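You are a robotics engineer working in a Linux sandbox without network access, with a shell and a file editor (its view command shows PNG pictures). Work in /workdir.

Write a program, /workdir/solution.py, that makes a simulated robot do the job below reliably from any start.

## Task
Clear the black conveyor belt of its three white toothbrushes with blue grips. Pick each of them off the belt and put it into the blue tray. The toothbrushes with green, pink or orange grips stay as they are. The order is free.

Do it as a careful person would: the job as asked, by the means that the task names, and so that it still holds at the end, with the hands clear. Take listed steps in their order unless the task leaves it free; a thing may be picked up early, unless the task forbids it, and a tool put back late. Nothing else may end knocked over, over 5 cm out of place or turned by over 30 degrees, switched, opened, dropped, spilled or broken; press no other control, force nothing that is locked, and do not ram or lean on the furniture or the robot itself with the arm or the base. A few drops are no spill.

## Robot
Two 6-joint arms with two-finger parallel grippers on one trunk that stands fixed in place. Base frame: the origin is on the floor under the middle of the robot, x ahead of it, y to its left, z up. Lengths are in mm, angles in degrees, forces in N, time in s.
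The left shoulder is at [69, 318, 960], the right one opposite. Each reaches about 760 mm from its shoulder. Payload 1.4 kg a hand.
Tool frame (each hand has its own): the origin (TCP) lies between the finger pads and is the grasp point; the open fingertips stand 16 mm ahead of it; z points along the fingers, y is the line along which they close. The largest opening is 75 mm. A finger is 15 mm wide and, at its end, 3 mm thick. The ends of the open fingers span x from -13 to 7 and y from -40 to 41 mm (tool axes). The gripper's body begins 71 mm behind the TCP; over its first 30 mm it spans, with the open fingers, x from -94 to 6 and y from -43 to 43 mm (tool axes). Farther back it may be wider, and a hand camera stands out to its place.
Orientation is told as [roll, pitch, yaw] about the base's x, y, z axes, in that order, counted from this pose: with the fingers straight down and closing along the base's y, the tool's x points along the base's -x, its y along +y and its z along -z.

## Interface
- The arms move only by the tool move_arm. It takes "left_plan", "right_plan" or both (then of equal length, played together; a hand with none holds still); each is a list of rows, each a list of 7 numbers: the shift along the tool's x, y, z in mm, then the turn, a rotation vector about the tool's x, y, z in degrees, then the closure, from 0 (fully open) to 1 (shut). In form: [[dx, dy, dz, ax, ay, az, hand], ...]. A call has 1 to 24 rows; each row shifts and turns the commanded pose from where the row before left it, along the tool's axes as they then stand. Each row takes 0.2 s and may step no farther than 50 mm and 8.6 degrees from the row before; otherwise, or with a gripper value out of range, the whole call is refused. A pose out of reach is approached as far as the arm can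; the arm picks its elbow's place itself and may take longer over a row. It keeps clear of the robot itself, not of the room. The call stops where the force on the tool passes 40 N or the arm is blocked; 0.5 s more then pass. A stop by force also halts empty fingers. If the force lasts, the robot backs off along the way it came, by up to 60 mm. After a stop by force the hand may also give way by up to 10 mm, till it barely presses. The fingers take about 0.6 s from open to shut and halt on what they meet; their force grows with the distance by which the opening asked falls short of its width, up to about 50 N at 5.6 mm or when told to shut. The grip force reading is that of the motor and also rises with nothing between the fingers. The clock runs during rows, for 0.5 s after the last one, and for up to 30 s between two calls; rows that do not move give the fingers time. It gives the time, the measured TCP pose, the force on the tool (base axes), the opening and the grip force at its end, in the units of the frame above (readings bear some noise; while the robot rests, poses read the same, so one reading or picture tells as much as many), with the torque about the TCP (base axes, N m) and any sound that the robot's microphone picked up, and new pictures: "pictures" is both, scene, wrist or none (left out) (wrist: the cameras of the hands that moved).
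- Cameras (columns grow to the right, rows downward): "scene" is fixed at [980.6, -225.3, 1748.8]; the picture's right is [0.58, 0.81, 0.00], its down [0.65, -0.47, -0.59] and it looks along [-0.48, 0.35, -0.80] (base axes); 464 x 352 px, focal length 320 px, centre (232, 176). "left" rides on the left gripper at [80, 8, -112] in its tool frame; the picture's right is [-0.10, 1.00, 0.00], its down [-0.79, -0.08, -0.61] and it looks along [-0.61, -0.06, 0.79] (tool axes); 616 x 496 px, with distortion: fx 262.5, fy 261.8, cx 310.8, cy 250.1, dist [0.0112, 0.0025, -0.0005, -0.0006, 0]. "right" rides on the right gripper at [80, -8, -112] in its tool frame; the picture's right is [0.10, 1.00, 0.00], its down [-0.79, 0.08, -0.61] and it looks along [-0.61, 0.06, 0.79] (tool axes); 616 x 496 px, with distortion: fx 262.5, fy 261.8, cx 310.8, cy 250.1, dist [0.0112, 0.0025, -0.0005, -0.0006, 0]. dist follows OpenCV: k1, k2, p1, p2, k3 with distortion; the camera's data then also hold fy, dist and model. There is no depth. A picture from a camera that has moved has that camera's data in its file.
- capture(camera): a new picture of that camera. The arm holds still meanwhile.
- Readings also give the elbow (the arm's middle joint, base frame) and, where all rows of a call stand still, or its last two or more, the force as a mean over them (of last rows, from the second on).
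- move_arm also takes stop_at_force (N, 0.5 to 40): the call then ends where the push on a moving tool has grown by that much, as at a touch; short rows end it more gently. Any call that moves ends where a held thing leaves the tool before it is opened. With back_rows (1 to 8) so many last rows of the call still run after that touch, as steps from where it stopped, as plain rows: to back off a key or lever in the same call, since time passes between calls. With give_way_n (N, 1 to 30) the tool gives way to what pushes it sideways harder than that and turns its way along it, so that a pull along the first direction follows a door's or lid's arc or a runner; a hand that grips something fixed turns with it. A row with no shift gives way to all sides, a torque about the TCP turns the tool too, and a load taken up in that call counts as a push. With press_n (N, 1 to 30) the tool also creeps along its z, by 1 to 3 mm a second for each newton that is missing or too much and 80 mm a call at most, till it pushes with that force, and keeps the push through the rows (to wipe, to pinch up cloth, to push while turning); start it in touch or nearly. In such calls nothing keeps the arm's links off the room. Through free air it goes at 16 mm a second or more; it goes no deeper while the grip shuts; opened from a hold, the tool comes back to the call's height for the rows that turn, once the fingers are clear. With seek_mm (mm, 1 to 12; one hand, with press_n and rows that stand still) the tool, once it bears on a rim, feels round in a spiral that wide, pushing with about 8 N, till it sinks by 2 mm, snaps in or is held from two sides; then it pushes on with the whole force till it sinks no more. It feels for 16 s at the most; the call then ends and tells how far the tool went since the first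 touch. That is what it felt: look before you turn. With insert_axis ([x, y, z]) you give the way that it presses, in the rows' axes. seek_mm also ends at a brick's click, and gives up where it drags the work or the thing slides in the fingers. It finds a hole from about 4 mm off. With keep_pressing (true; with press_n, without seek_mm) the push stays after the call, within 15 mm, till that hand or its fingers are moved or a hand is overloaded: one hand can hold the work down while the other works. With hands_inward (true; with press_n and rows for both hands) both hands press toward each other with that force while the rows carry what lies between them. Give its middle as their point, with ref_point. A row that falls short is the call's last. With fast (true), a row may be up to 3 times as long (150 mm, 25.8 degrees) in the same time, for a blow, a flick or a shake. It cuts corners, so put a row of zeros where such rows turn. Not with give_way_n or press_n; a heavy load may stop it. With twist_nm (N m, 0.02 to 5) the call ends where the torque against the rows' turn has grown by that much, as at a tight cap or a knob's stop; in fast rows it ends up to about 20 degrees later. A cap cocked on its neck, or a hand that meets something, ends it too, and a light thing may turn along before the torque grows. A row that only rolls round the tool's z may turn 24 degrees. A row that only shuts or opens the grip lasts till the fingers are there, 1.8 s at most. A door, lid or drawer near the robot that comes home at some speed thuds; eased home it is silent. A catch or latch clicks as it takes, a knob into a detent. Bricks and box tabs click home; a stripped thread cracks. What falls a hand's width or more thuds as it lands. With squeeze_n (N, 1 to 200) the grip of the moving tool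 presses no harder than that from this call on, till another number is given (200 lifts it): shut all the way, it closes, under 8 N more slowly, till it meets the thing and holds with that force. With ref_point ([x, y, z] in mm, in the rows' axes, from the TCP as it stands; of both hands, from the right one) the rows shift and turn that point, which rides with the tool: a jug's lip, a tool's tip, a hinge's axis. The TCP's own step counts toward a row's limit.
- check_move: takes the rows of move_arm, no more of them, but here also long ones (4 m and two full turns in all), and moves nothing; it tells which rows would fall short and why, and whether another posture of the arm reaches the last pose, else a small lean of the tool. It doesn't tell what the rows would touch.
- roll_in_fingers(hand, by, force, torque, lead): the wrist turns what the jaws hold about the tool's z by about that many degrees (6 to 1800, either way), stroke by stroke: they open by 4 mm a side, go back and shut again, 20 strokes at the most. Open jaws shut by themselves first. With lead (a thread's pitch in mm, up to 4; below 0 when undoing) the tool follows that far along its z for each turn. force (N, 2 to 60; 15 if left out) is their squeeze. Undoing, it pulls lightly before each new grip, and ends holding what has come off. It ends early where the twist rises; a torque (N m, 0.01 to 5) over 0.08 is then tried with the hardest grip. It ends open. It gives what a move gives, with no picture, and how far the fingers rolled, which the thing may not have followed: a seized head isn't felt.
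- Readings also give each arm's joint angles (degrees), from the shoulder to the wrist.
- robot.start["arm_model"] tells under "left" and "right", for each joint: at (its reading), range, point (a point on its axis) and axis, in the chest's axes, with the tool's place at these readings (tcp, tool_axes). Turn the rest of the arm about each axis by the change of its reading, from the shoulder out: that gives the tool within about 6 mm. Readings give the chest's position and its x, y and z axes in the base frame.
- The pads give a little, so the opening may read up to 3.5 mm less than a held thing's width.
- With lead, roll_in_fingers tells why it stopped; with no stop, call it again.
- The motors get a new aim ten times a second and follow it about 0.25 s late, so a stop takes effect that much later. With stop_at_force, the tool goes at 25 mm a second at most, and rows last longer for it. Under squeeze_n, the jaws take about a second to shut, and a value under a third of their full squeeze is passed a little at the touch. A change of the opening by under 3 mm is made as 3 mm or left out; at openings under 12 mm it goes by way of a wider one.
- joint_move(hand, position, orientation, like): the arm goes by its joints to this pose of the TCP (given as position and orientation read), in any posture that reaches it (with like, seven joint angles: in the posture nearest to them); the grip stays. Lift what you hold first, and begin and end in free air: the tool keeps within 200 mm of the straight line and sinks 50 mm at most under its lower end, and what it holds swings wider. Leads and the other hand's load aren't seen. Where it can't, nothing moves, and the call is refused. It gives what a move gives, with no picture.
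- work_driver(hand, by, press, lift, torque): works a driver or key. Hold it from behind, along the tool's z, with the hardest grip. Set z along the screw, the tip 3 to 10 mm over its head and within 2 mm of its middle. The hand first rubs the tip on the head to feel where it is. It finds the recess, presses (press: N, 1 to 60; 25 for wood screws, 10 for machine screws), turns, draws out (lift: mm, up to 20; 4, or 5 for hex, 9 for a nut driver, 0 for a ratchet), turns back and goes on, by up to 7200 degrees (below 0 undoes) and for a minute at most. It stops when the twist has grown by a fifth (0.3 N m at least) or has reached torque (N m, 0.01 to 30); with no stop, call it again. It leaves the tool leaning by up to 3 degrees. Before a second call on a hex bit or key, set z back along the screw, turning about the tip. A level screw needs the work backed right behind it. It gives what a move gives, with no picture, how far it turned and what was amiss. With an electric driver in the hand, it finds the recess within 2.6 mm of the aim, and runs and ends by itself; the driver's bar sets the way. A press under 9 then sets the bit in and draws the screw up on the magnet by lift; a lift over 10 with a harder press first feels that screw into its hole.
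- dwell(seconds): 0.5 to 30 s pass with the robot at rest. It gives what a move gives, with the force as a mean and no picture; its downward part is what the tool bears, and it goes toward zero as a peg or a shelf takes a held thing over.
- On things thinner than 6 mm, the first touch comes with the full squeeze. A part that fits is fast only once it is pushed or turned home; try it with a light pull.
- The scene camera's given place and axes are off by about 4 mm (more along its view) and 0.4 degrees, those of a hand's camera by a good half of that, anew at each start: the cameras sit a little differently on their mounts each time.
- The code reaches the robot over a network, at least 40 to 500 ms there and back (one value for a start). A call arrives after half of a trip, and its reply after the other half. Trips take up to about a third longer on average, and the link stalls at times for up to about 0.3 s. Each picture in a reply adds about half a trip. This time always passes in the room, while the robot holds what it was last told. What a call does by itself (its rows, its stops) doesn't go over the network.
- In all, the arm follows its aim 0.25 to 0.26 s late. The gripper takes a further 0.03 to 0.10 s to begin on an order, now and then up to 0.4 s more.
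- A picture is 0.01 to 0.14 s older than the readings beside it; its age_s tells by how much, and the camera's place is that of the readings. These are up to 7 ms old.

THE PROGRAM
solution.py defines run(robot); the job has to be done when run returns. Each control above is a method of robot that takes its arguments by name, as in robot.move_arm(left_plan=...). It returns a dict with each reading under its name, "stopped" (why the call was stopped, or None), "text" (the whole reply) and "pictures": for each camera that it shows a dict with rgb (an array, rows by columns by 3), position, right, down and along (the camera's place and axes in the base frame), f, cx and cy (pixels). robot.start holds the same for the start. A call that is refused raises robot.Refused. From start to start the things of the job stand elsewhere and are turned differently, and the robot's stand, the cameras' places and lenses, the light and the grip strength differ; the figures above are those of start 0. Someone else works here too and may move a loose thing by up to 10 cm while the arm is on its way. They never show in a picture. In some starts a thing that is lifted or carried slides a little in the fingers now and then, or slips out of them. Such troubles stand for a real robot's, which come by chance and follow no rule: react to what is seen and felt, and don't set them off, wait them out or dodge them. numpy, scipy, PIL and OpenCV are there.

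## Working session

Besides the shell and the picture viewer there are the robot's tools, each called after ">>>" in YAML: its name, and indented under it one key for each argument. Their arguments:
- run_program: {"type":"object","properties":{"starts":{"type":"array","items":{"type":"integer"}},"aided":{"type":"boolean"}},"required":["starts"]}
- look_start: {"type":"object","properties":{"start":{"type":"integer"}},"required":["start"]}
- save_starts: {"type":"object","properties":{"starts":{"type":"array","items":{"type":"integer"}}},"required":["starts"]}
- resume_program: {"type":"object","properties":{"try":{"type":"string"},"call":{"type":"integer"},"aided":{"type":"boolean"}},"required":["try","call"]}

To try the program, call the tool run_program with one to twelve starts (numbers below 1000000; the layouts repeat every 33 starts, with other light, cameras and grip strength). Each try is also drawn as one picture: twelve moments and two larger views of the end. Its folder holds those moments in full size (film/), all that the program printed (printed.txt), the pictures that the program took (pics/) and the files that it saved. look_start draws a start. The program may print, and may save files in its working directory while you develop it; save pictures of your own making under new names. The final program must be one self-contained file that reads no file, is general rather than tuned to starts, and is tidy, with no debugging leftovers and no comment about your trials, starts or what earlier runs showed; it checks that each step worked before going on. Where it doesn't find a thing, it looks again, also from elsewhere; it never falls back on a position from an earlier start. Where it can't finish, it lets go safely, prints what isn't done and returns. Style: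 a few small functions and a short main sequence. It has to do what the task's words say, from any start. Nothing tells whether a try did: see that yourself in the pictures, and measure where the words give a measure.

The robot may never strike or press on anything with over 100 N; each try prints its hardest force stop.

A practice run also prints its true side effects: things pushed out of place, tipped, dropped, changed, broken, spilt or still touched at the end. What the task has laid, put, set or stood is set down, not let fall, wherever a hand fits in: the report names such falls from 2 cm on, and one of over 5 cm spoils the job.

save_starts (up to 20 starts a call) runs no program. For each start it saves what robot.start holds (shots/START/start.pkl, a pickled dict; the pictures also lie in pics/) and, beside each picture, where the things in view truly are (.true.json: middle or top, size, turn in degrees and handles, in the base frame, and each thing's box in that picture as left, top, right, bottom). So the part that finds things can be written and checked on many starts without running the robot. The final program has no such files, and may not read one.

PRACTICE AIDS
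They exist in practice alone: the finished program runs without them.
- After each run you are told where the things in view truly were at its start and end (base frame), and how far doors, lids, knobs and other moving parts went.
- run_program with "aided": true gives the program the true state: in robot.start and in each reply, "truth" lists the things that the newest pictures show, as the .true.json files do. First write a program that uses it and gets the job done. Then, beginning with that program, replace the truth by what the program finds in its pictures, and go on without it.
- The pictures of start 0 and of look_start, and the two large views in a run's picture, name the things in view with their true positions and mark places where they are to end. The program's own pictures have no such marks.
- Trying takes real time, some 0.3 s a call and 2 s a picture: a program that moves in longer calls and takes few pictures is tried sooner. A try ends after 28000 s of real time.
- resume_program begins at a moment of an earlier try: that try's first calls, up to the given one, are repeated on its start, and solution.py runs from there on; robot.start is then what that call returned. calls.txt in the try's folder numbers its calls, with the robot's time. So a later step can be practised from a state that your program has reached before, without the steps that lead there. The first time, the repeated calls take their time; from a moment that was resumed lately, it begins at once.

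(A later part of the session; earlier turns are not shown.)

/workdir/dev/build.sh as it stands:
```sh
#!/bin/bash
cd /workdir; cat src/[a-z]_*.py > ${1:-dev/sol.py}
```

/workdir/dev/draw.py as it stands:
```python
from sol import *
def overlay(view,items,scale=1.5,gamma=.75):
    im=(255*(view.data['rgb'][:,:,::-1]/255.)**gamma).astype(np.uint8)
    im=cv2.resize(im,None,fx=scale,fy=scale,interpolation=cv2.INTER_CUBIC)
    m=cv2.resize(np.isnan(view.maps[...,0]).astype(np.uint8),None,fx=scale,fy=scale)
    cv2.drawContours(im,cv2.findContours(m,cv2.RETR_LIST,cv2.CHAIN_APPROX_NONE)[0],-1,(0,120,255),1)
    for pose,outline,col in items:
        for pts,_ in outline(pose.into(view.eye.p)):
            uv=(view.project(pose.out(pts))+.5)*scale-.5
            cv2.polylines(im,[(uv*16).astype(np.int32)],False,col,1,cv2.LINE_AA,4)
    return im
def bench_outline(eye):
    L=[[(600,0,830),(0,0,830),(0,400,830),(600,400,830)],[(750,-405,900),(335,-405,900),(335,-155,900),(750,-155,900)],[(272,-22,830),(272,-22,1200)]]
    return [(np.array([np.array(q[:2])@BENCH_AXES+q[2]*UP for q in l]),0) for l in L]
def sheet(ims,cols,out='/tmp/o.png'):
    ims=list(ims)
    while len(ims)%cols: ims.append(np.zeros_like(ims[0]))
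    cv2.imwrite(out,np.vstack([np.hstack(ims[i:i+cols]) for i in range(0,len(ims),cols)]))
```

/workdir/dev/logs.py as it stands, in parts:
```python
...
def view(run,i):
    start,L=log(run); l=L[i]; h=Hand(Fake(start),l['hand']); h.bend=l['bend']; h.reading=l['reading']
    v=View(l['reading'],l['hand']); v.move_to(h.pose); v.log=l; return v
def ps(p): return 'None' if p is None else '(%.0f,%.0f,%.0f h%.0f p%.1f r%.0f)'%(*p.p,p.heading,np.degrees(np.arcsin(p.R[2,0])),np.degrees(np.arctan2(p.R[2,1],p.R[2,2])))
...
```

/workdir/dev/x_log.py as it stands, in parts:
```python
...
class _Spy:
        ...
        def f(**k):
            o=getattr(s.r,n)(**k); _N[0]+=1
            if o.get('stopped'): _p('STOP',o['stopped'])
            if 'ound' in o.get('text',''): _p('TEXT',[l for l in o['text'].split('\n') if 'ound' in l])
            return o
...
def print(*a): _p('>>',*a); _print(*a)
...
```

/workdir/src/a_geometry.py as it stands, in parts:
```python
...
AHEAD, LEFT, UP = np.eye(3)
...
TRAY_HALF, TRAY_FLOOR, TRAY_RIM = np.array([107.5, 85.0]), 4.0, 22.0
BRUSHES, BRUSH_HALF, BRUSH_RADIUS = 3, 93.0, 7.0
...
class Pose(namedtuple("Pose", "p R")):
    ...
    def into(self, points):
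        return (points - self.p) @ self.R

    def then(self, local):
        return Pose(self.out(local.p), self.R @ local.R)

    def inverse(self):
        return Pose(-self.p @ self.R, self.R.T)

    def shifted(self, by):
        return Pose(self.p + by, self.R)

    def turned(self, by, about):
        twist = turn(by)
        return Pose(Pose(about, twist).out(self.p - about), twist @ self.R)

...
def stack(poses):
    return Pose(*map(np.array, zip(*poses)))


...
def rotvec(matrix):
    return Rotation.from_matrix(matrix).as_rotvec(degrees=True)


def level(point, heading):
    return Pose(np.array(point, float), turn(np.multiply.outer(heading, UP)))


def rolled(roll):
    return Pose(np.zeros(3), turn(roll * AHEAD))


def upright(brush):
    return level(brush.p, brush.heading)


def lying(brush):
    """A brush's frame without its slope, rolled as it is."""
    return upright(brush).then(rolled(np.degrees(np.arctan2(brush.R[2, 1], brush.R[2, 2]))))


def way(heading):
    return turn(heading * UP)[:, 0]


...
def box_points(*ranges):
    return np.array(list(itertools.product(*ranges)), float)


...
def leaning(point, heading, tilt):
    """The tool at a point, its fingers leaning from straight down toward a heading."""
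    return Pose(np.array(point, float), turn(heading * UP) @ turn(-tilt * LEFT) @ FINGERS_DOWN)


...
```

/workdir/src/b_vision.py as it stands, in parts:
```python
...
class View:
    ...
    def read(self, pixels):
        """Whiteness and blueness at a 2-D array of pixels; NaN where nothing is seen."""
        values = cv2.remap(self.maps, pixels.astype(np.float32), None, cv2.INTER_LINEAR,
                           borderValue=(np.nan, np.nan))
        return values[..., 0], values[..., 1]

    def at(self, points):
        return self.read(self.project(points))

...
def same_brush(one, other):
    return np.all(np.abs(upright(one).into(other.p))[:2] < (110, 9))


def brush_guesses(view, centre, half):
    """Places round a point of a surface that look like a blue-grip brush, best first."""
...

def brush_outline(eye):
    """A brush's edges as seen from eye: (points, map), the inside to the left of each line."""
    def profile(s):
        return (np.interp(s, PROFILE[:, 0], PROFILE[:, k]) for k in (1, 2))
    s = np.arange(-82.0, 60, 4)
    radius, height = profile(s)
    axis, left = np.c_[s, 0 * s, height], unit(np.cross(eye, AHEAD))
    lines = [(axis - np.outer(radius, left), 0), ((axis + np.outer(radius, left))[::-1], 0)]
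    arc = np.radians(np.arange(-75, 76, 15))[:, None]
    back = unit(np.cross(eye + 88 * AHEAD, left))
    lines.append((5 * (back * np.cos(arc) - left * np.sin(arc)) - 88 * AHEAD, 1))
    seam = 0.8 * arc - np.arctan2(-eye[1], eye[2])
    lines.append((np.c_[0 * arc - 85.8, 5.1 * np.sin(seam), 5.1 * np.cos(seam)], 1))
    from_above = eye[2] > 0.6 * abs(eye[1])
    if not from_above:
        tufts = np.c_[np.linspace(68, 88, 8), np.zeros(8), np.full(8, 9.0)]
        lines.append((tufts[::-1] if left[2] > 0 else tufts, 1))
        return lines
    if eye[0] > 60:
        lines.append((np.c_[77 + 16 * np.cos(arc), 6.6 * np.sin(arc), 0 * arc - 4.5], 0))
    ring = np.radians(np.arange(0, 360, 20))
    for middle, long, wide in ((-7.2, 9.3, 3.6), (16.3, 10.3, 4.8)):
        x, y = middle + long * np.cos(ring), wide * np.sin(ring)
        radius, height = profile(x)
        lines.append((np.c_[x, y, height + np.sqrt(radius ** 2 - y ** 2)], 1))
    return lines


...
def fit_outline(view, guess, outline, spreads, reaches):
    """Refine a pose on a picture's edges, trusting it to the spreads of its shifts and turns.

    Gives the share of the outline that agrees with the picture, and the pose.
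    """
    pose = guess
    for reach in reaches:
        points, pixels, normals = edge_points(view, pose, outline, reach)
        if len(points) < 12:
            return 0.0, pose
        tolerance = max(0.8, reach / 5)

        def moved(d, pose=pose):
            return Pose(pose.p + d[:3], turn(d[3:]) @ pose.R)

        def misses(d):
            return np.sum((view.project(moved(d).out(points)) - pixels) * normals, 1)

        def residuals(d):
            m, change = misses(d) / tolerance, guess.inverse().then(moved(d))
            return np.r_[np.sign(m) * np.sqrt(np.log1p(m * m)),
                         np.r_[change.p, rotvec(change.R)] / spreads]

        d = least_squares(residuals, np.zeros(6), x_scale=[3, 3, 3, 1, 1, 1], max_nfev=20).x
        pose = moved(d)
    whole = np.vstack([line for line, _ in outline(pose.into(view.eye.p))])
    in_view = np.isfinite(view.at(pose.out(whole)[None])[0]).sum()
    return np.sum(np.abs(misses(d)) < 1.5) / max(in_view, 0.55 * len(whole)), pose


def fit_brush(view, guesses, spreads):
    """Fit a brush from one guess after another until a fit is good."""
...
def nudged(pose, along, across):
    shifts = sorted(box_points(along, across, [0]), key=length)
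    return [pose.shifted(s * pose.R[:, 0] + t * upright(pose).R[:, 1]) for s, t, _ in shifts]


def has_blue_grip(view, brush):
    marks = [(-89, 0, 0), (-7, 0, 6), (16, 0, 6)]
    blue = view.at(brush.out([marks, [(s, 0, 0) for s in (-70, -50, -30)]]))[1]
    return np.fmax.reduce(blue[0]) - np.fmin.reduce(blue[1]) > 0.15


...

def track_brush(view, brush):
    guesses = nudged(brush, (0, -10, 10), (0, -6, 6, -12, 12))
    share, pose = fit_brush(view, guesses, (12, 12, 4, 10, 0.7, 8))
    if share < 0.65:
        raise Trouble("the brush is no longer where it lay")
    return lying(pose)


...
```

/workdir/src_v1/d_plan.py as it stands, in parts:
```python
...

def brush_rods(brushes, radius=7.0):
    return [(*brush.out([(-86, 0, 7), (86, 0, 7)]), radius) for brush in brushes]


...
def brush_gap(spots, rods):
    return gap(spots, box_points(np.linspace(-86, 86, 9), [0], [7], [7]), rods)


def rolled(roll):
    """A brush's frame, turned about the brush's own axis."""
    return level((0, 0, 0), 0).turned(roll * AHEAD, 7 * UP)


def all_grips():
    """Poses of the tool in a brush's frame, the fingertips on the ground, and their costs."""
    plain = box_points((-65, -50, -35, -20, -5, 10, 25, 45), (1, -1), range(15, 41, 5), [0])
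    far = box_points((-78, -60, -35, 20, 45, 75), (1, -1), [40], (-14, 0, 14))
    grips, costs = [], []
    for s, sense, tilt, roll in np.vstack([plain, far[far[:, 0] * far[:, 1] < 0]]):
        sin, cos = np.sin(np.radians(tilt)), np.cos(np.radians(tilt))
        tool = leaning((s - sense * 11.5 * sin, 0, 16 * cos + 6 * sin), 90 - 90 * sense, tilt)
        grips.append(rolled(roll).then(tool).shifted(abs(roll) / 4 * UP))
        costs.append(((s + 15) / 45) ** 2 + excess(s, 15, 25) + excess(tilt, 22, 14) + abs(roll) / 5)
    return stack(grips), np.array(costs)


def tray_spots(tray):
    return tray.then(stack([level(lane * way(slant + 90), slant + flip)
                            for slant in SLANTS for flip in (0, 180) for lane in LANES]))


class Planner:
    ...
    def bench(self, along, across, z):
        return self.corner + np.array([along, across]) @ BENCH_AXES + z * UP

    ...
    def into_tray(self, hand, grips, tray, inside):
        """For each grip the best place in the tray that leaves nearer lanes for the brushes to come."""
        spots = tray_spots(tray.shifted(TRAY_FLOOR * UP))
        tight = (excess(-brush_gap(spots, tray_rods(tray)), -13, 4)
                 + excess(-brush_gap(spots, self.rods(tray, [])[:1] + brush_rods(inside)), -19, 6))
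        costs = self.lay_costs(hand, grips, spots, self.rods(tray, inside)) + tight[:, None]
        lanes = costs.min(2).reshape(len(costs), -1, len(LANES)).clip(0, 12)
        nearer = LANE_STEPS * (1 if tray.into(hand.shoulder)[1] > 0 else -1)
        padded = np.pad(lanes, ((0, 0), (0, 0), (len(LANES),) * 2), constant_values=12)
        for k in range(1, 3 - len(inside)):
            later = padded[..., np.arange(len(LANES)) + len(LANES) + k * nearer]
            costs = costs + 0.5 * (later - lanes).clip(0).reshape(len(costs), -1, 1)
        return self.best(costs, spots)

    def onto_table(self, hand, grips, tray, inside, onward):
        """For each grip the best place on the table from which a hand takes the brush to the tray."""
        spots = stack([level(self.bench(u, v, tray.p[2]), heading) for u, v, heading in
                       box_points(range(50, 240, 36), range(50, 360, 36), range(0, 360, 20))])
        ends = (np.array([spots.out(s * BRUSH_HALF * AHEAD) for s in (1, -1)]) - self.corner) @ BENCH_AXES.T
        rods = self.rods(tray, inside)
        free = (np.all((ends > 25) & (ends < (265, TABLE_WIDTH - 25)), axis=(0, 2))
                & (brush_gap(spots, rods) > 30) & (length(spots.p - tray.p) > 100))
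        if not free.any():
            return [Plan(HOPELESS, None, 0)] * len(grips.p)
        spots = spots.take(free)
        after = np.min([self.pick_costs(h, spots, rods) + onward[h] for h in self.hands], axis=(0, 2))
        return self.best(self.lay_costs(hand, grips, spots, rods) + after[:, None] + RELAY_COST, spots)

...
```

```bash
cd /workdir && python - <<'E'
p='src/b_vision.py'; s=open(p).read()
s=s.replace('''            m, change = misses(d) / tolerance, guess.inverse().then(moved(d))
            return np.r_[np.sign(m) * np.sqrt(np.log1p(m * m)),
                         np.r_[change.p, rotvec(change.R)] / spreads]
''','''            m, new = misses(d) / tolerance, moved(d)
            change = np.array([new.p - guess.p, rotvec(new.R @ guess.R.T)]) @ axes
            return np.r_[np.sign(m) * np.sqrt(np.log1p(m * m)), change.ravel() / spreads]
''')
s=s.replace('''    pose = guess
    for reach in reaches:''','''    pose, axes = guess, upright(guess).R
    for reach in reaches:''')
open(p,'w').write(s)
E
dev/build.sh; cat > /tmp/a.py <<'E'
import sys; sys.path.insert(0,'/workdir/dev')
from logs import *
def marks(v,b):
    d=np.linspace(-1,1,5)[:,None]*AHEAD
    e=b.into(v.eye.p)
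    pts=[2*d+(-89,0,0),4*d+(-7,0,6),4*d+(16,0,5),10*d+(79,0,4),25*d+(-50,0,0),12*d+(46,0,-2)]
    w,bl=v.at(b.out(np.array(pts)))
    m=np.nanmean(bl,1); W=np.nanmean(w,1)
    return ' '.join('%5.2f'%x for x in np.r_[m[:4]-m[4],m[5]-m[4],m[4]])+' | w %.2f %.2f'%(W[4]-np.nanpercentile(v.maps[...,0],99),W[5]-W[4])+(' top' if e[2]>.6*abs(e[1]) else ' side')
import warnings; warnings.simplefilter('ignore')
def fb(run,i,c,half=230):
    v=view(run,i); t=time.time(); G=brush_guesses(v,np.array(c,float),half); t1=time.time()
    out=[]
    for g in G:
        r=[fit_outline(v,g.then(rolled(k)),brush_outline,(30,30,6,10,.7,15),(8,5,3,3)) for k in (0,85,-85)]
        for sh,p in (r[0],max(r[1:],key=lambda f:f[0])):
            if sh>.66: out.append('   %.2f %-36s %s'%(sh,ps(p),marks(v,p)))
    print(run,i); print('\n'.join(out))
for i in (20,27,34,41,42,48): fb('012_start0',i,(560,20,830))
fb('012_start0',4,(520,550,900)); fb('012_start0',49,(520,550,900))
fb('012_start6',24,(505,25,830))
for i in (14,34,51): fb('012_start25',i,(600,-20,836))
E
python /tmp/a.py
```

```text
012_start0 20
   0.72 (498,-15,838 h45 p0.4 r-42)           0.53  0.03  0.07  0.11 -0.00  0.01 | w 0.05 0.01 top
   1.00 (497,-15,839 h45 p0.1 r-115)          0.53  0.25  0.31  0.27  0.00  0.01 | w 0.05 0.00 side
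012_start0 27
   0.92 (501,69,838 h37 p0.4 r-10)            0.49  0.37  0.46  0.24  0.00 -0.08 | w 0.24 -0.02 top
   0.92 (501,69,839 h40 p3.0 r-15)            0.49  0.38  0.46  0.22  0.00 -0.08 | w 0.24 -0.02 top
   0.75 (490,-6,839 h46 p-0.7 r-80)           0.47  0.30  0.40  0.26  0.00 -0.08 | w 0.03 0.10 top
   0.88 (487,-1,843 h47 p-0.6 r-105)          0.45  0.45  0.55  0.29  0.00 -0.08 | w 0.03 0.07 top
012_start0 34
   0.97 (498,-20,840 h46 p0.3 r-65)            nan  0.11  0.15  0.25  0.00  0.00 | w 0.05 0.00 side
012_start0 41
   0.72 (561,14,838 h80 p-0.4 r-10)           0.17  0.35  0.45  0.21 -0.01 -0.09 | w 0.18 -0.11 top
   0.72 (559,15,842 h81 p0.0 r91)             0.22  0.21  0.34  0.22 -0.01 -0.09 | w 0.26 -0.10 side
   0.66 (492,-13,835 h46 p-0.3 r-2)           0.46  0.00 -0.00 -0.00  0.00 -0.09 | w 0.10 0.10 top
   0.90 (486,-2,844 h48 p-0.4 r-98)           0.44  0.51  0.57  0.33  0.01 -0.08 | w 0.06 0.04 top
   0.71 (490,-15,837 h-129 p0.2 r-15)         0.35 -0.03 -0.02 -0.17 -0.03 -0.06 | w 0.08 0.14 side
   0.68 (502,-6,833 h-134 p-1.3 r116)        -0.05  0.55  0.36  0.00 -0.01 -0.08 | w 0.11 0.08 side
012_start0 42
   0.93 (569,4,835 h80 p0.9 r-9)              0.44  0.43  0.50  0.23 -0.00  0.00 | w 0.02 -0.09 top
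   0.92 (570,4,835 h81 p1.5 r-16)             0.43  0.44  0.51  0.23 -0.00  0.00 | w 0.03 -0.08 top
   0.80 (722,-64,836 h-29 p1.1 r-12)          0.44  0.26  0.33  0.26  0.03  0.00 | w 0.06 -0.09 top
   0.88 (719,-65,838 h-30 p1.5 r17)           0.43  0.28  0.34  0.34  0.02  0.00 | w 0.06 -0.07 top
   0.70 (495,-18,844 h46 p0.2 r2)             0.51 -0.00 -0.00 -0.00 -0.00  0.00 | w 0.05 -0.01 top
   0.89 (497,-18,841 h45 p0.0 r62)            0.51 -0.00 -0.00 -0.01  0.00  0.00 | w 0.05 -0.02 side
   0.82 (724,-64,835 h-30 p2.4 r-15)          0.45  0.26  0.32  0.28  0.02  0.00 | w 0.06 -0.08 top
   0.90 (755,-60,815 h-38 p11.7 r22)          0.45  0.29  0.34  0.34  0.04  0.00 | w 0.06 -0.14 top
   0.72 (449,-66,843 h-133 p0.2 r-69)        -0.00 -0.01 -0.03   nan   nan  0.00 | w 0.06 nan side
   0.71 (454,-62,840 h-133 p-1.1 r-72)       -0.00 -0.01 -0.03   nan   nan  0.00 | w 0.06 nan side
   0.81 (485,-27,845 h47 p-1.3 r-66)           nan  0.05  0.06  0.24 -0.00  0.00 | w 0.05 0.00 side
012_start0 48
   0.97 (495,-23,842 h47 p0.1 r-64)            nan  0.11  0.14  0.25 -0.00  0.00 | w 0.07 -0.00 side
   0.67 (467,-57,854 h-134 p-0.9 r-72)        0.00 -0.01 -0.01   nan  0.00  0.00 | w 0.07 -0.03 side
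012_start0 4
   0.89 (512,534,909 h-150 p0.7 r1)           0.07  0.50  0.54  0.41  0.02 -0.07 | w -0.07 -0.09 top
   0.84 (510,533,912 h-151 p1.4 r28)          0.09  0.31  0.50  0.30  0.01 -0.07 | w -0.07 -0.07 top
   0.95 (545,486,912 h44 p0.1 r-4)            0.56  0.46  0.54  0.30  0.02 -0.07 | w -0.09 -0.04 top
   0.97 (543,486,915 h44 p0.3 r89)            0.56  0.30  0.45  0.25  0.01 -0.07 | w -0.09 -0.05 side
   0.96 (432,624,912 h59 p0.3 r1)             0.56  0.50  0.53  0.30  0.02 -0.10 | w -0.01 -0.01 top
   0.93 (432,624,914 h58 p0.7 r65)            0.56  0.07  0.44  0.24  0.01 -0.10 | w -0.01 0.01 side
   0.73 (601,584,905 h30 p-0.3 r-5)           0.51  0.22   nan   nan   nan -0.07 | w -0.07 nan top
   0.75 (597,583,911 h30 p-0.1 r-85)          0.51  0.15   nan   nan   nan -0.07 | w -0.07 nan side
012_start0 49

012_start6 24
   0.81 (533,67,838 h-34 p1.5 r-0)            0.59  0.35  0.42  0.26  0.04  0.03 | w 0.21 -0.11 top
   0.90 (534,67,836 h-33 p1.5 r16)            0.59  0.36  0.41  0.25  0.08  0.03 | w 0.21 -0.21 top
   0.91 (512,29,837 h-34 p1.6 r-3)            0.58  0.35  0.41  0.24  0.06  0.03 | w 0.22 -0.16 top
   0.81 (510,32,840 h-33 p0.5 r-70)           0.58  0.17  0.19  0.18  0.05  0.03 | w 0.22 -0.15 side
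   0.92 (491,0,838 h-34 p1.7 r1)              0.58  0.37  0.43   nan  0.05  0.03 | w 0.22 -0.15 top
   0.88 (489,1,839 h-34 p0.5 r77)             0.59  0.13  0.20   nan  0.05  0.03 | w 0.22 -0.15 side
012_start25 14
   0.87 (529,-10,844 h38 p-0.4 r-56)          0.51  0.44  0.45  0.23 -0.00  0.01 | w 0.01 -0.01 top
   0.87 (528,-9,845 h39 p-0.2 r-101)          0.50  0.32  0.41  0.22 -0.01  0.01 | w 0.01 -0.01 side
012_start25 34
   0.83 (702,-83,846 h52 p1.2 r-5)            0.42  0.24  0.30   nan  0.02  0.00 | w 0.06 -0.04 top
   0.96 (700,-84,848 h51 p0.6 r109)           0.43  0.11  0.14   nan  0.01  0.00 | w 0.06 -0.02 side
   0.67 (712,-75,843 h-126 p0.4 r5)            nan  0.28  0.22  0.06 -0.03  0.02 | w 0.01 0.05 top
   0.67 (714,-74,842 h-126 p-0.2 r5)           nan  0.28  0.22  0.06 -0.02  0.02 | w 0.01 0.04 top
   0.70 (713,-75,842 h53 p2.2 r104)           0.01  0.24  0.30   nan   nan -0.00 | w 0.06 nan side
   0.88 (685,-75,844 h-126 p0.6 r4)            nan  0.25  0.34  0.31  0.01  0.00 | w 0.05 -0.02 top
   0.89 (684,-65,849 h57 p1.1 r-116)          0.43  0.25   nan   nan   nan  0.09 | w -0.19 nan side
012_start25 51
   0.96 (625,-31,847 h53 p0.8 r-7)            0.51  0.38  0.44  0.27  0.03  0.00 | w 0.10 -0.07 top
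   0.92 (625,-32,847 h52 p0.4 r91)            0.54  0.16  0.21  0.26  0.02  0.00 | w 0.10 -0.05 side
   0.96 (626,-31,846 h53 p1.3 r-7)            0.51  0.38  0.44  0.27  0.03  0.00 | w 0.10 -0.07 top
   0.92 (624,-30,848 h54 p1.2 r-91)           0.49  0.19  0.25  0.22  0.01  0.00 | w 0.10 -0.03 side
   0.84 (702,-82,845 h52 p1.3 r-6)            0.43  0.27  0.34   nan  0.03  0.00 | w 0.09 -0.05 top
   0.94 (699,-84,848 h51 p0.5 r60)            0.43  0.28  0.31   nan  0.02  0.00 | w 0.09 -0.04 side
   0.69 (714,-73,840 h-126 p0.1 r6)            nan  0.31  0.25  0.06 -0.04  0.04 | w 0.03 0.07 top
   0.95 (624,-32,848 h52 p0.3 r-4)            0.51  0.37  0.43  0.26  0.04  0.00 | w 0.10 -0.08 top
   0.92 (625,-31,848 h52 p1.8 r96)            0.53  0.15  0.26  0.26  0.01  0.00 | w 0.10 -0.04 side
   0.79 (702,-83,845 h51 p0.9 r-7)            0.44  0.28  0.34   nan  0.04  0.00 | w 0.08 -0.07 top
   0.70 (711,-75,843 h52 p1.7 r105)           0.02  0.28  0.34   nan   nan  0.00 | w 0.10 nan side
```

```bash
cd /workdir && python - <<'E'
p='src/b_vision.py'; s=open(p).read()
a=s.index('def has_blue_grip'); b=s.index('def track_brush')
s=s[:a]+'''def colour_doubt(view, brush):
    """How far a fitted brush's cap, bristles and ovals fail to show blue against its handle."""
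    parts = [(-50, 0, 0), (-89, 0, 1), (79, 0, 4), (16, 0, 5)]
    blue = view.at(brush.out(np.array(parts)[:, None] + box_points((-3, 0, 3), [0], [0])))[1]
    marks = np.fmax.reduce(blue[1:], 1) - np.fmin.reduce(blue[0])
    if not from_above(brush.into(view.eye.p)):
        marks[2] = np.nan
    if not np.any(marks > 0.15):
        return 1.0
    return 0.15 * np.sum(marks < 0.1) + np.isnan(marks) @ (0.05, 0.05, 0.13)


def find_brushes(view, centre, half):
    """The blue-grip brushes that lie round a point of a surface, on their backs or sides."""
    fits = []
    for guess, roll in itertools.product(brush_guesses(view, centre, half), (0, 95, -95)):
        share, pose = fit_brush(view, [guess.then(rolled(roll))], (30, 30, 6, 10, 0.7, 15))
        fits.append((share - colour_doubt(view, pose) - 0.1 * bool(roll), lying(pose)))
    brushes = []
    for merit, pose in sorted(fits, key=lambda fit: -fit[0]):
        if merit > 0.62 and not any(same_brush(other, pose) for other in brushes):
            brushes.append(pose)
    return brushes


'''+s[b:]
s=s.replace('''    from_above = eye[2] > 0.6 * abs(eye[1])
    if not from_above:
''','''    if not from_above(eye):
''')
s=s.replace('''def brush_outline(eye):''','''def from_above(eye):
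    return eye[2] > 0.6 * abs(eye[1])


def brush_outline(eye):''')
s=s.replace("< (110, 9))","< (110, 11))")
open(p,'w').write(s)
E
dev/build.sh; cat > dev/t_find.py <<'E'
import sys; sys.path.insert(0,'/workdir/dev')
from logs import *
def fb(run,i,c,half=230):
    v=view(run,i); fits=[]
    for guess, roll in itertools.product(brush_guesses(v,np.array(c,float),half), (0, 95, -95)):
        share, pose = fit_brush(v, [guess.then(rolled(roll))], (30, 30, 6, 10, 0.7, 15))
        fits.append((share - colour_doubt(v, pose) - 0.1 * bool(roll), lying(pose),share))
    B=[]
    for m,p,sh in sorted(fits,key=lambda f:-f[0]):
        if m>.45 and not any(same_brush(o[1],p) for o in B): B.append((m,p,sh))
    print(run,i,' '.join('%.2f/%.2f %s'%(m,sh,ps(p)) for m,p,sh in B)); return [b[1] for b in B]
if __name__=='__main__':
    for i in (20,27,28,34,41,42,48): fb('012_start0',i,(560,20,830))
    fb('012_start0',4,(520,550,900)); fb('012_start0',49,(520,550,900))
    fb('012_start6',24,(505,25,830))
    for i in (34,51): fb('012_start25',i,(600,-20,836))
    for i in (4,35,52): fb('012_start25',i,(520,550,900))
    b=fb('012_start25',14,(600,-20,836))[0]
    for i in (15,16):
        v=view('012_start25',i); sh,b=fit_brush(v,nudged(b,(0,-10,10),(0,-6,6,-12,12)),(12,12,4,10,.7,8)); print(sh,ps(b)); b=lying(b)
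E
python dev/t_find.py
```

```text
012_start0 20 0.76/0.99 (501,-19,851 h45 p0.0 r-122)
012_start0 27 0.92/0.92 (502,68,838 h37 p0.0 r-10) 0.78/0.88 (492,-5,852 h47 p0.0 r-105)
012_start0 28 0.95/0.95 (509,59,836 h37 p0.0 r-1)
012_start0 34 0.72/1.00 (502,-26,846 h46 p0.0 r-70)
012_start0 41 0.72/0.72 (563,14,838 h80 p0.0 r-10) 0.59/0.82 (493,-12,849 h49 p0.0 r-124) 0.50/0.73 (551,17,853 h81 p0.0 r109)
012_start0 42 0.93/0.93 (571,4,836 h80 p0.0 r-9) 0.82/0.82 (723,-66,835 h-30 p0.0 r-15) 0.80/0.90 (758,-57,816 h-38 p0.0 r31) 0.68/0.91 (502,-19,846 h47 p0.0 r-77) 0.51/0.89 (492,-13,847 h45 p0.0 r76)
012_start0 48 0.71/0.99 (499,-28,847 h47 p0.0 r-71) 0.60/0.70 (717,-68,853 h-29 p0.0 r99)
012_start0 4 0.96/0.96 (432,624,912 h59 p0.0 r1) 0.95/0.95 (545,486,912 h44 p0.0 r-4) 0.89/0.89 (512,534,909 h-150 p0.0 r1)
012_start0 49 
012_start6 24 0.91/0.91 (512,29,837 h-34 p0.0 r-3) 0.87/0.92 (491,0,838 h-34 p0.0 r1) 0.81/0.81 (533,67,838 h-34 p0.0 r-0)
012_start25 34 0.78/0.83 (702,-84,846 h52 p0.0 r-5)
012_start25 51 0.96/0.96 (625,-32,847 h53 p0.0 r-7) 0.79/0.84 (703,-83,845 h52 p0.0 r-6)
012_start25 4 0.97/0.97 (487,579,911 h30 p0.0 r3) 0.89/0.89 (544,495,908 h-125 p0.0 r3) 0.82/0.82 (628,469,908 h67 p0.0 r-3) 0.62/0.85 (618,473,919 h67 p0.0 r91)
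012_start25 35 0.80/0.80 (628,469,908 h67 p0.0 r-3) 0.59/0.82 (617,473,919 h67 p0.0 r90)
012_start25 52 
012_start25 14 0.87/0.87 (532,-14,847 h38 p0.0 r-56)
0.8921568627450981 (532,-10,842 h38 p0.1 r-92)
0.8823529411764706 (531,-11,844 h38 p0.7 r-118)
```

```bash
cd /workdir && python - <<'E'
p='src/b_vision.py'; s=open(p).read()
a=s.index('def colour_doubt'); b=s.index('def track_brush')
s=s[:a]+'''def colour_doubt(view, brush):
    """How far a fitted brush's cap, bristles and ovals fail to show blue against its handle."""
    parts = np.array([(-89, 0, 1), (79, 0, 4), (16, 0, 5), (-55, 0, 0), (-25, 0, 0), (38, 0, -2)])
    blue = view.at(brush.out(parts[:, None] + box_points((-3, 0, 3), [0], [0])))[1]
    marks = np.fmax.reduce(blue[:3], 1) - np.fmin.reduce(blue[3:].ravel())
    if not from_above(brush.into(view.eye.p)):
        marks[2] = np.nan
    if not np.any(marks > 0.15):
        return 1.0
    return 0.15 * np.sum(marks < 0.1) + np.isnan(marks) @ (0.05, 0.05, 0.1)


def brush_fits(view, centre, half):
    """Brushes fitted on their backs and sides round a point of a surface: merit and pose."""
    for guess, roll in itertools.product(brush_guesses(view, centre, half), (0, 95, -95)):
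        share, pose = fit_brush(view, [guess.then(rolled(roll))], (30, 30, 3, 10, 0.7, 15))
        strayed = abs(pose.p[2] - guess.p[2]) / 200 + abs(pose.R[2, 0]) + abs(roll) / 1000
        yield share - colour_doubt(view, pose) - strayed, lying(pose)


def find_brushes(view, centre, half):
    brushes = []
    for merit, pose in sorted(brush_fits(view, centre, half), key=lambda fit: -fit[0]):
        if merit > 0.6 and not any(same_brush(other, pose) for other in brushes):
            brushes.append(pose)
    return brushes


'''+s[b:]
s=s.replace('''        tufts = np.c_[np.linspace(68, 88, 8), np.zeros(8), np.full(8, 9.0)]
        lines.append((tufts[::-1] if left[2] > 0 else tufts, 1))
        return lines
''','''        head = np.c_[np.linspace(64, 88, 7), np.zeros(7), np.full(7, -6.3)]
        tufts = np.c_[78 + 13.5 * np.sin(1.2 * arc), 0 * arc, 2 + 7.5 * np.cos(1.2 * arc) ** 0.4]
        order = -1 if left[2] > 0 else 1
        return lines + [(head[::-order], 0), (tufts[::order], 1)]
''')
open(p,'w').write(s)
p='dev/t_find.py'; s=open(p).read()
a=s.index('    v=view'); b=s.index('if __name')
s=s[:a]+'''    v=view(run,i); B=[]
    for m,p in sorted(brush_fits(v,np.array(c,float),half),key=lambda f:-f[0]):
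        if m>.45 and not any(same_brush(o[1],p) for o in B): B.append((m,p))
    print(run,i,' '.join('%.2f %s'%(m,ps(p)) for m,p in B)); IMS.append(overlay(v,[(p,brush_outline,(0,255,0) if m>.6 else (0,0,255)) for m,p in B],2,.9)[:560]); return [b[1] for b in B]
IMS=[]
'''+s[b:]+"    sheet([IMS[k] for k in (0,4,5,15)],2)\n"
open(p,'w').write(s)
E
dev/build.sh; python dev/t_find.py
```

```text
012_start0 20 0.77 (500,-19,852 h45 p0.0 r-121)
012_start0 27 0.90 (502,68,838 h37 p0.0 r-10) 0.82 (493,-6,850 h46 p0.0 r-90) 0.56 (493,79,852 h37 p0.0 r98)
012_start0 28 0.93 (509,58,836 h37 p0.0 r-1)
012_start0 34 0.70 (498,-31,849 h46 p0.0 r-80)
012_start0 41 0.70 (563,14,838 h80 p0.0 r-10) 0.64 (491,-8,853 h48 p0.0 r-131)
012_start0 42 0.91 (570,3,836 h80 p0.0 r-9) 0.78 (720,-66,837 h-29 p0.0 r-13) 0.67 (501,-20,848 h47 p0.0 r-77) 0.59 (555,3,853 h80 p0.0 r95) 0.56 (708,-72,849 h-28 p0.0 r-87) 0.46 (491,-13,848 h45 p0.0 r74)
012_start0 48 0.68 (496,-31,848 h47 p0.0 r-74) 0.58 (718,-67,853 h-29 p0.0 r98)
012_start0 4 0.93 (432,625,911 h59 p0.0 r1) 0.92 (546,486,911 h44 p0.0 r-4) 0.88 (513,534,908 h-150 p0.0 r1) 0.66 (536,492,924 h45 p0.0 r80)
012_start0 49 
012_start6 24 0.88 (512,29,837 h-34 p0.0 r-2) 0.84 (492,0,838 h-34 p0.0 r1) 0.78 (533,67,838 h-34 p0.0 r-0)
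012_start25 34 0.74 (704,-83,845 h52 p0.0 r-5) 0.65 (692,-80,857 h51 p0.0 r84)
012_start25 51 0.93 (626,-31,846 h53 p0.0 r-7) 0.87 (685,-75,843 h-126 p0.0 r2) 0.75 (704,-83,845 h52 p0.0 r-7)
012_start25 4 0.95 (488,579,911 h30 p0.0 r3) 0.87 (544,495,908 h-125 p0.0 r3) 0.81 (629,469,908 h67 p0.0 r-3) 0.57 (615,473,922 h67 p0.0 r92) 0.52 (528,493,924 h-124 p0.0 r-88)
012_start25 35 0.79 (628,469,908 h67 p0.0 r-3) 0.58 (615,473,921 h67 p0.0 r91)
012_start25 52 
012_start25 14 0.87 (532,-14,847 h38 p0.0 r-57)
0.9017857142857143 (531,-11,842 h38 p0.3 r-75)
0.8660714285714286 (530,-11,844 h39 p0.3 r-101)
```

View /tmp/o.png

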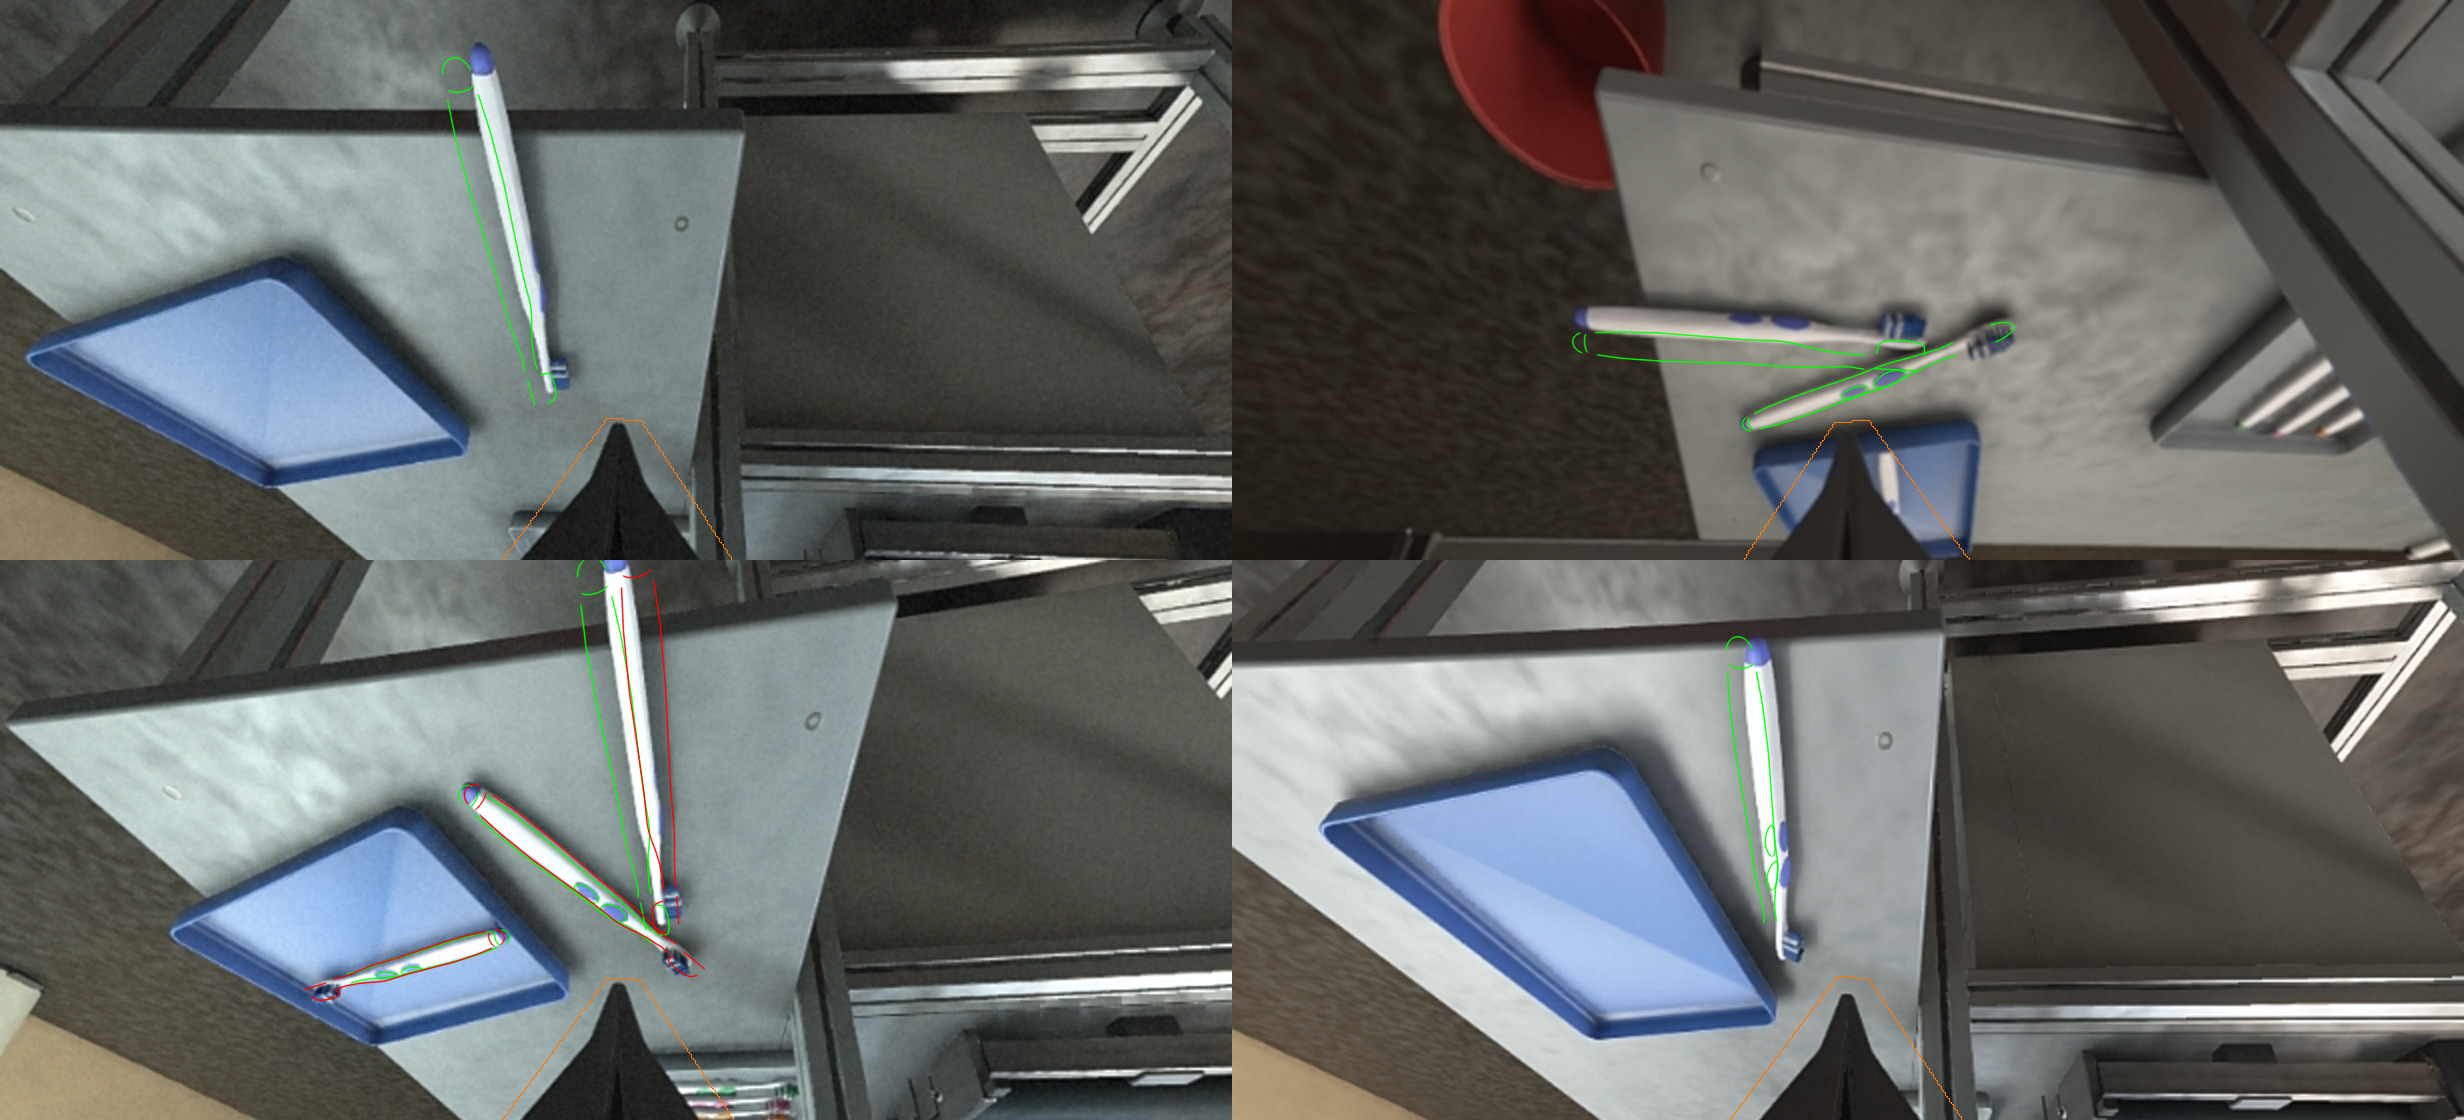

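```bash
cd /workdir && python - <<'E'
p='src/d_plan.py'; s=open(p).read()
s=s.replace('''def rolled(roll):
    """A brush's frame, turned about the brush's own axis."""
    return level((0, 0, 0), 0).turned(roll * AHEAD, 7 * UP)


''','')
s=s.replace('''def brush_rods(brushes, radius=7.0):
    return [(*brush.out([(-86, 0, 7), (86, 0, 7)]), radius) for brush in brushes]''','''def brush_rods(brushes):
    return [(*brush.out([(-86, 0, 0), (86, 0, 0)]), BRUSH_RADIUS) for brush in brushes]''')
s=s.replace("box_points(np.linspace(-86, 86, 9), [0], [7], [7])","box_points(np.linspace(-86, 86, 9), [0], [0], [BRUSH_RADIUS])")
s=s.replace('''        tool = leaning((s - sense * 11.5 * sin, 0, 16 * cos + 6 * sin), 90 - 90 * sense, tilt)
''','''        point = s - sense * 11.5 * sin, 0, 16 * cos + 6 * sin - BRUSH_RADIUS
        tool = leaning(point, 90 - 90 * sense, tilt)
''')
s=s.replace('''def tray_spots(tray):
    return tray.then(stack([level(lane * way(slant + 90), slant + flip)
''','''def tray_spots(tray):
    height = (TRAY_FLOOR + BRUSH_RADIUS) * UP
    return tray.then(stack([level(lane * way(slant + 90) + height, slant + flip)
''')
s=s.replace("spots = tray_spots(tray.shifted(TRAY_FLOOR * UP))","spots = tray_spots(tray)")
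s=s.replace("level(self.bench(u, v, tray.p[2]), heading)","level(self.bench(u, v, tray.p[2] + BRUSH_RADIUS), heading)")
s=s.replace("range(1, 3 - len(inside))","range(1, BRUSHES - len(inside))")
open(p,'w').write(s)
E
dev/build.sh; python dev/t_find.py
```

```text
012_start0 20 0.76 (499,-15,836 h45 p0.0 r-91)
012_start0 27 0.90 (501,69,838 h37 p0.0 r-10) 0.82 (488,-1,843 h46 p0.0 r-90) 0.47 (494,-14,834 h45 p0.0 r127)
012_start0 28 0.93 (509,58,836 h37 p0.0 r-1)
012_start0 34 0.65 (498,-19,837 h45 p0.0 r-102)
012_start0 41 0.70 (562,14,838 h80 p0.0 r-10) 0.69 (487,-5,841 h48 p0.0 r-122)
012_start0 42 0.91 (569,4,836 h80 p0.0 r-9) 0.78 (721,-64,836 h-29 p0.0 r-13) 0.76 (497,-15,835 h47 p0.0 r-98)
012_start0 48 0.64 (497,-19,837 h47 p0.0 r-101) 0.58 (703,-77,840 h-34 p0.0 r95) 0.46 (719,-73,837 h-33 p0.0 r-15)
012_start0 4 0.93 (432,625,911 h59 p0.0 r1) 0.92 (546,486,911 h44 p0.0 r-4) 0.88 (512,534,908 h-150 p0.0 r1)
012_start0 49 
012_start6 24 0.88 (513,29,837 h-34 p0.0 r-2) 0.84 (491,0,838 h-34 p0.0 r1) 0.78 (533,67,838 h-34 p0.0 r-0)
012_start25 34 0.74 (703,-83,845 h52 p0.0 r-5) 0.56 (681,-75,846 h-128 p0.0 r106)
012_start25 51 0.93 (626,-31,846 h53 p0.0 r-7) 0.87 (685,-75,843 h-126 p0.0 r2) 0.75 (703,-82,845 h52 p0.0 r-7)
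012_start25 4 0.95 (488,579,911 h30 p0.0 r3) 0.87 (544,495,908 h-125 p0.0 r3) 0.81 (628,469,908 h67 p0.0 r-3)
012_start25 35 0.79 (628,469,908 h67 p0.0 r-3)
012_start25 52 
012_start25 14 0.87 (529,-9,844 h38 p0.0 r-57)
0.8839285714285714 (536,-7,840 h38 p0.6 r-71)
0.8482142857142857 (531,-10,843 h38 p0.4 r-107)
```

View /tmp/o.png

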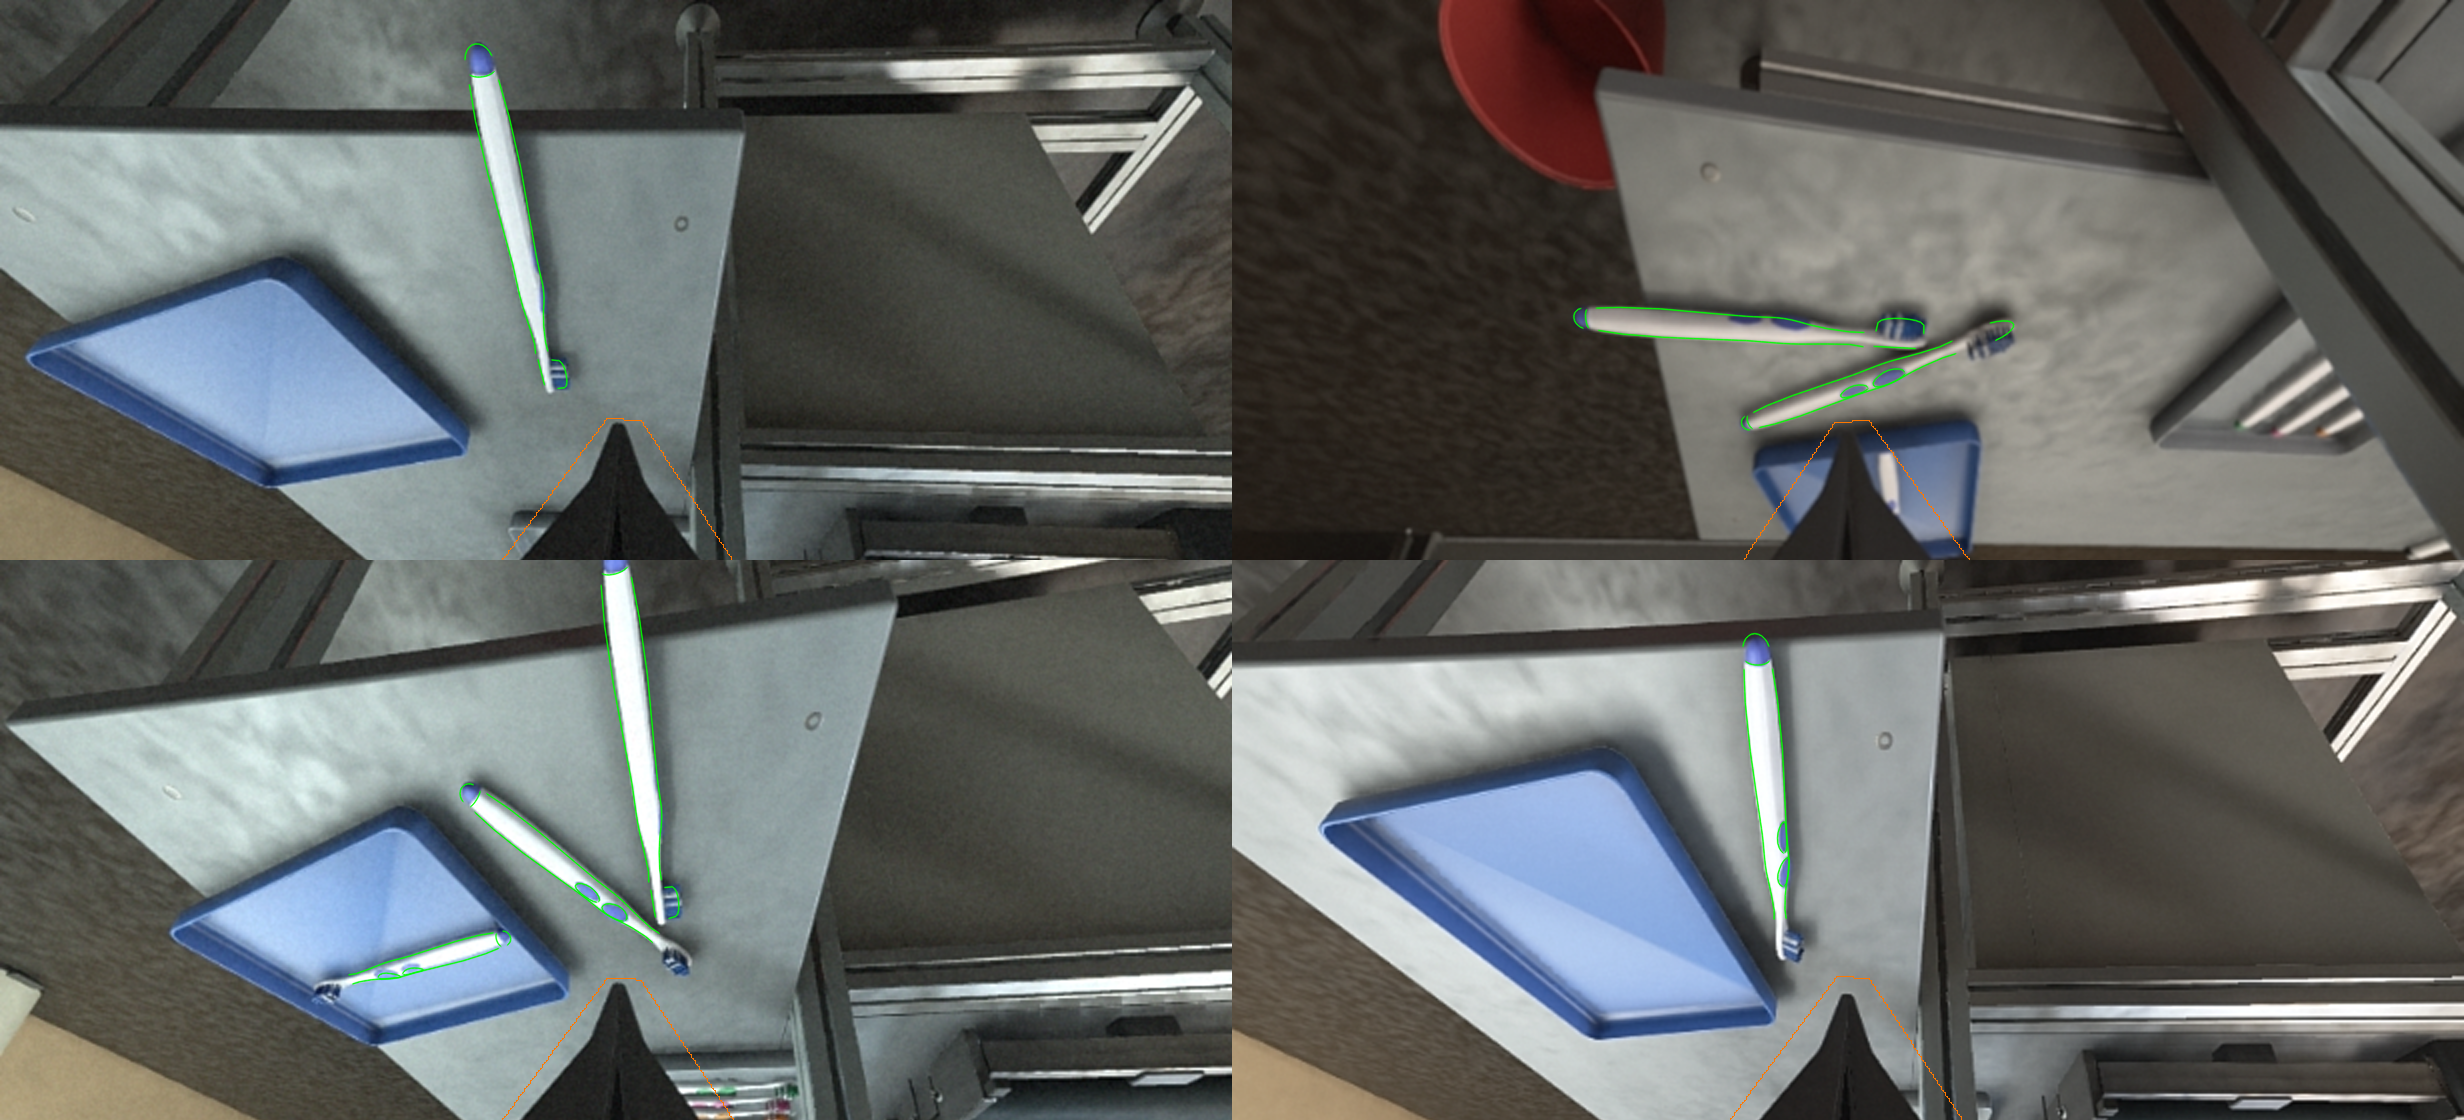

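```bash
cd /workdir && python dev/logs.py 012_start25 -1.2 2 35 37 38 40
```

```text
(no output)
```

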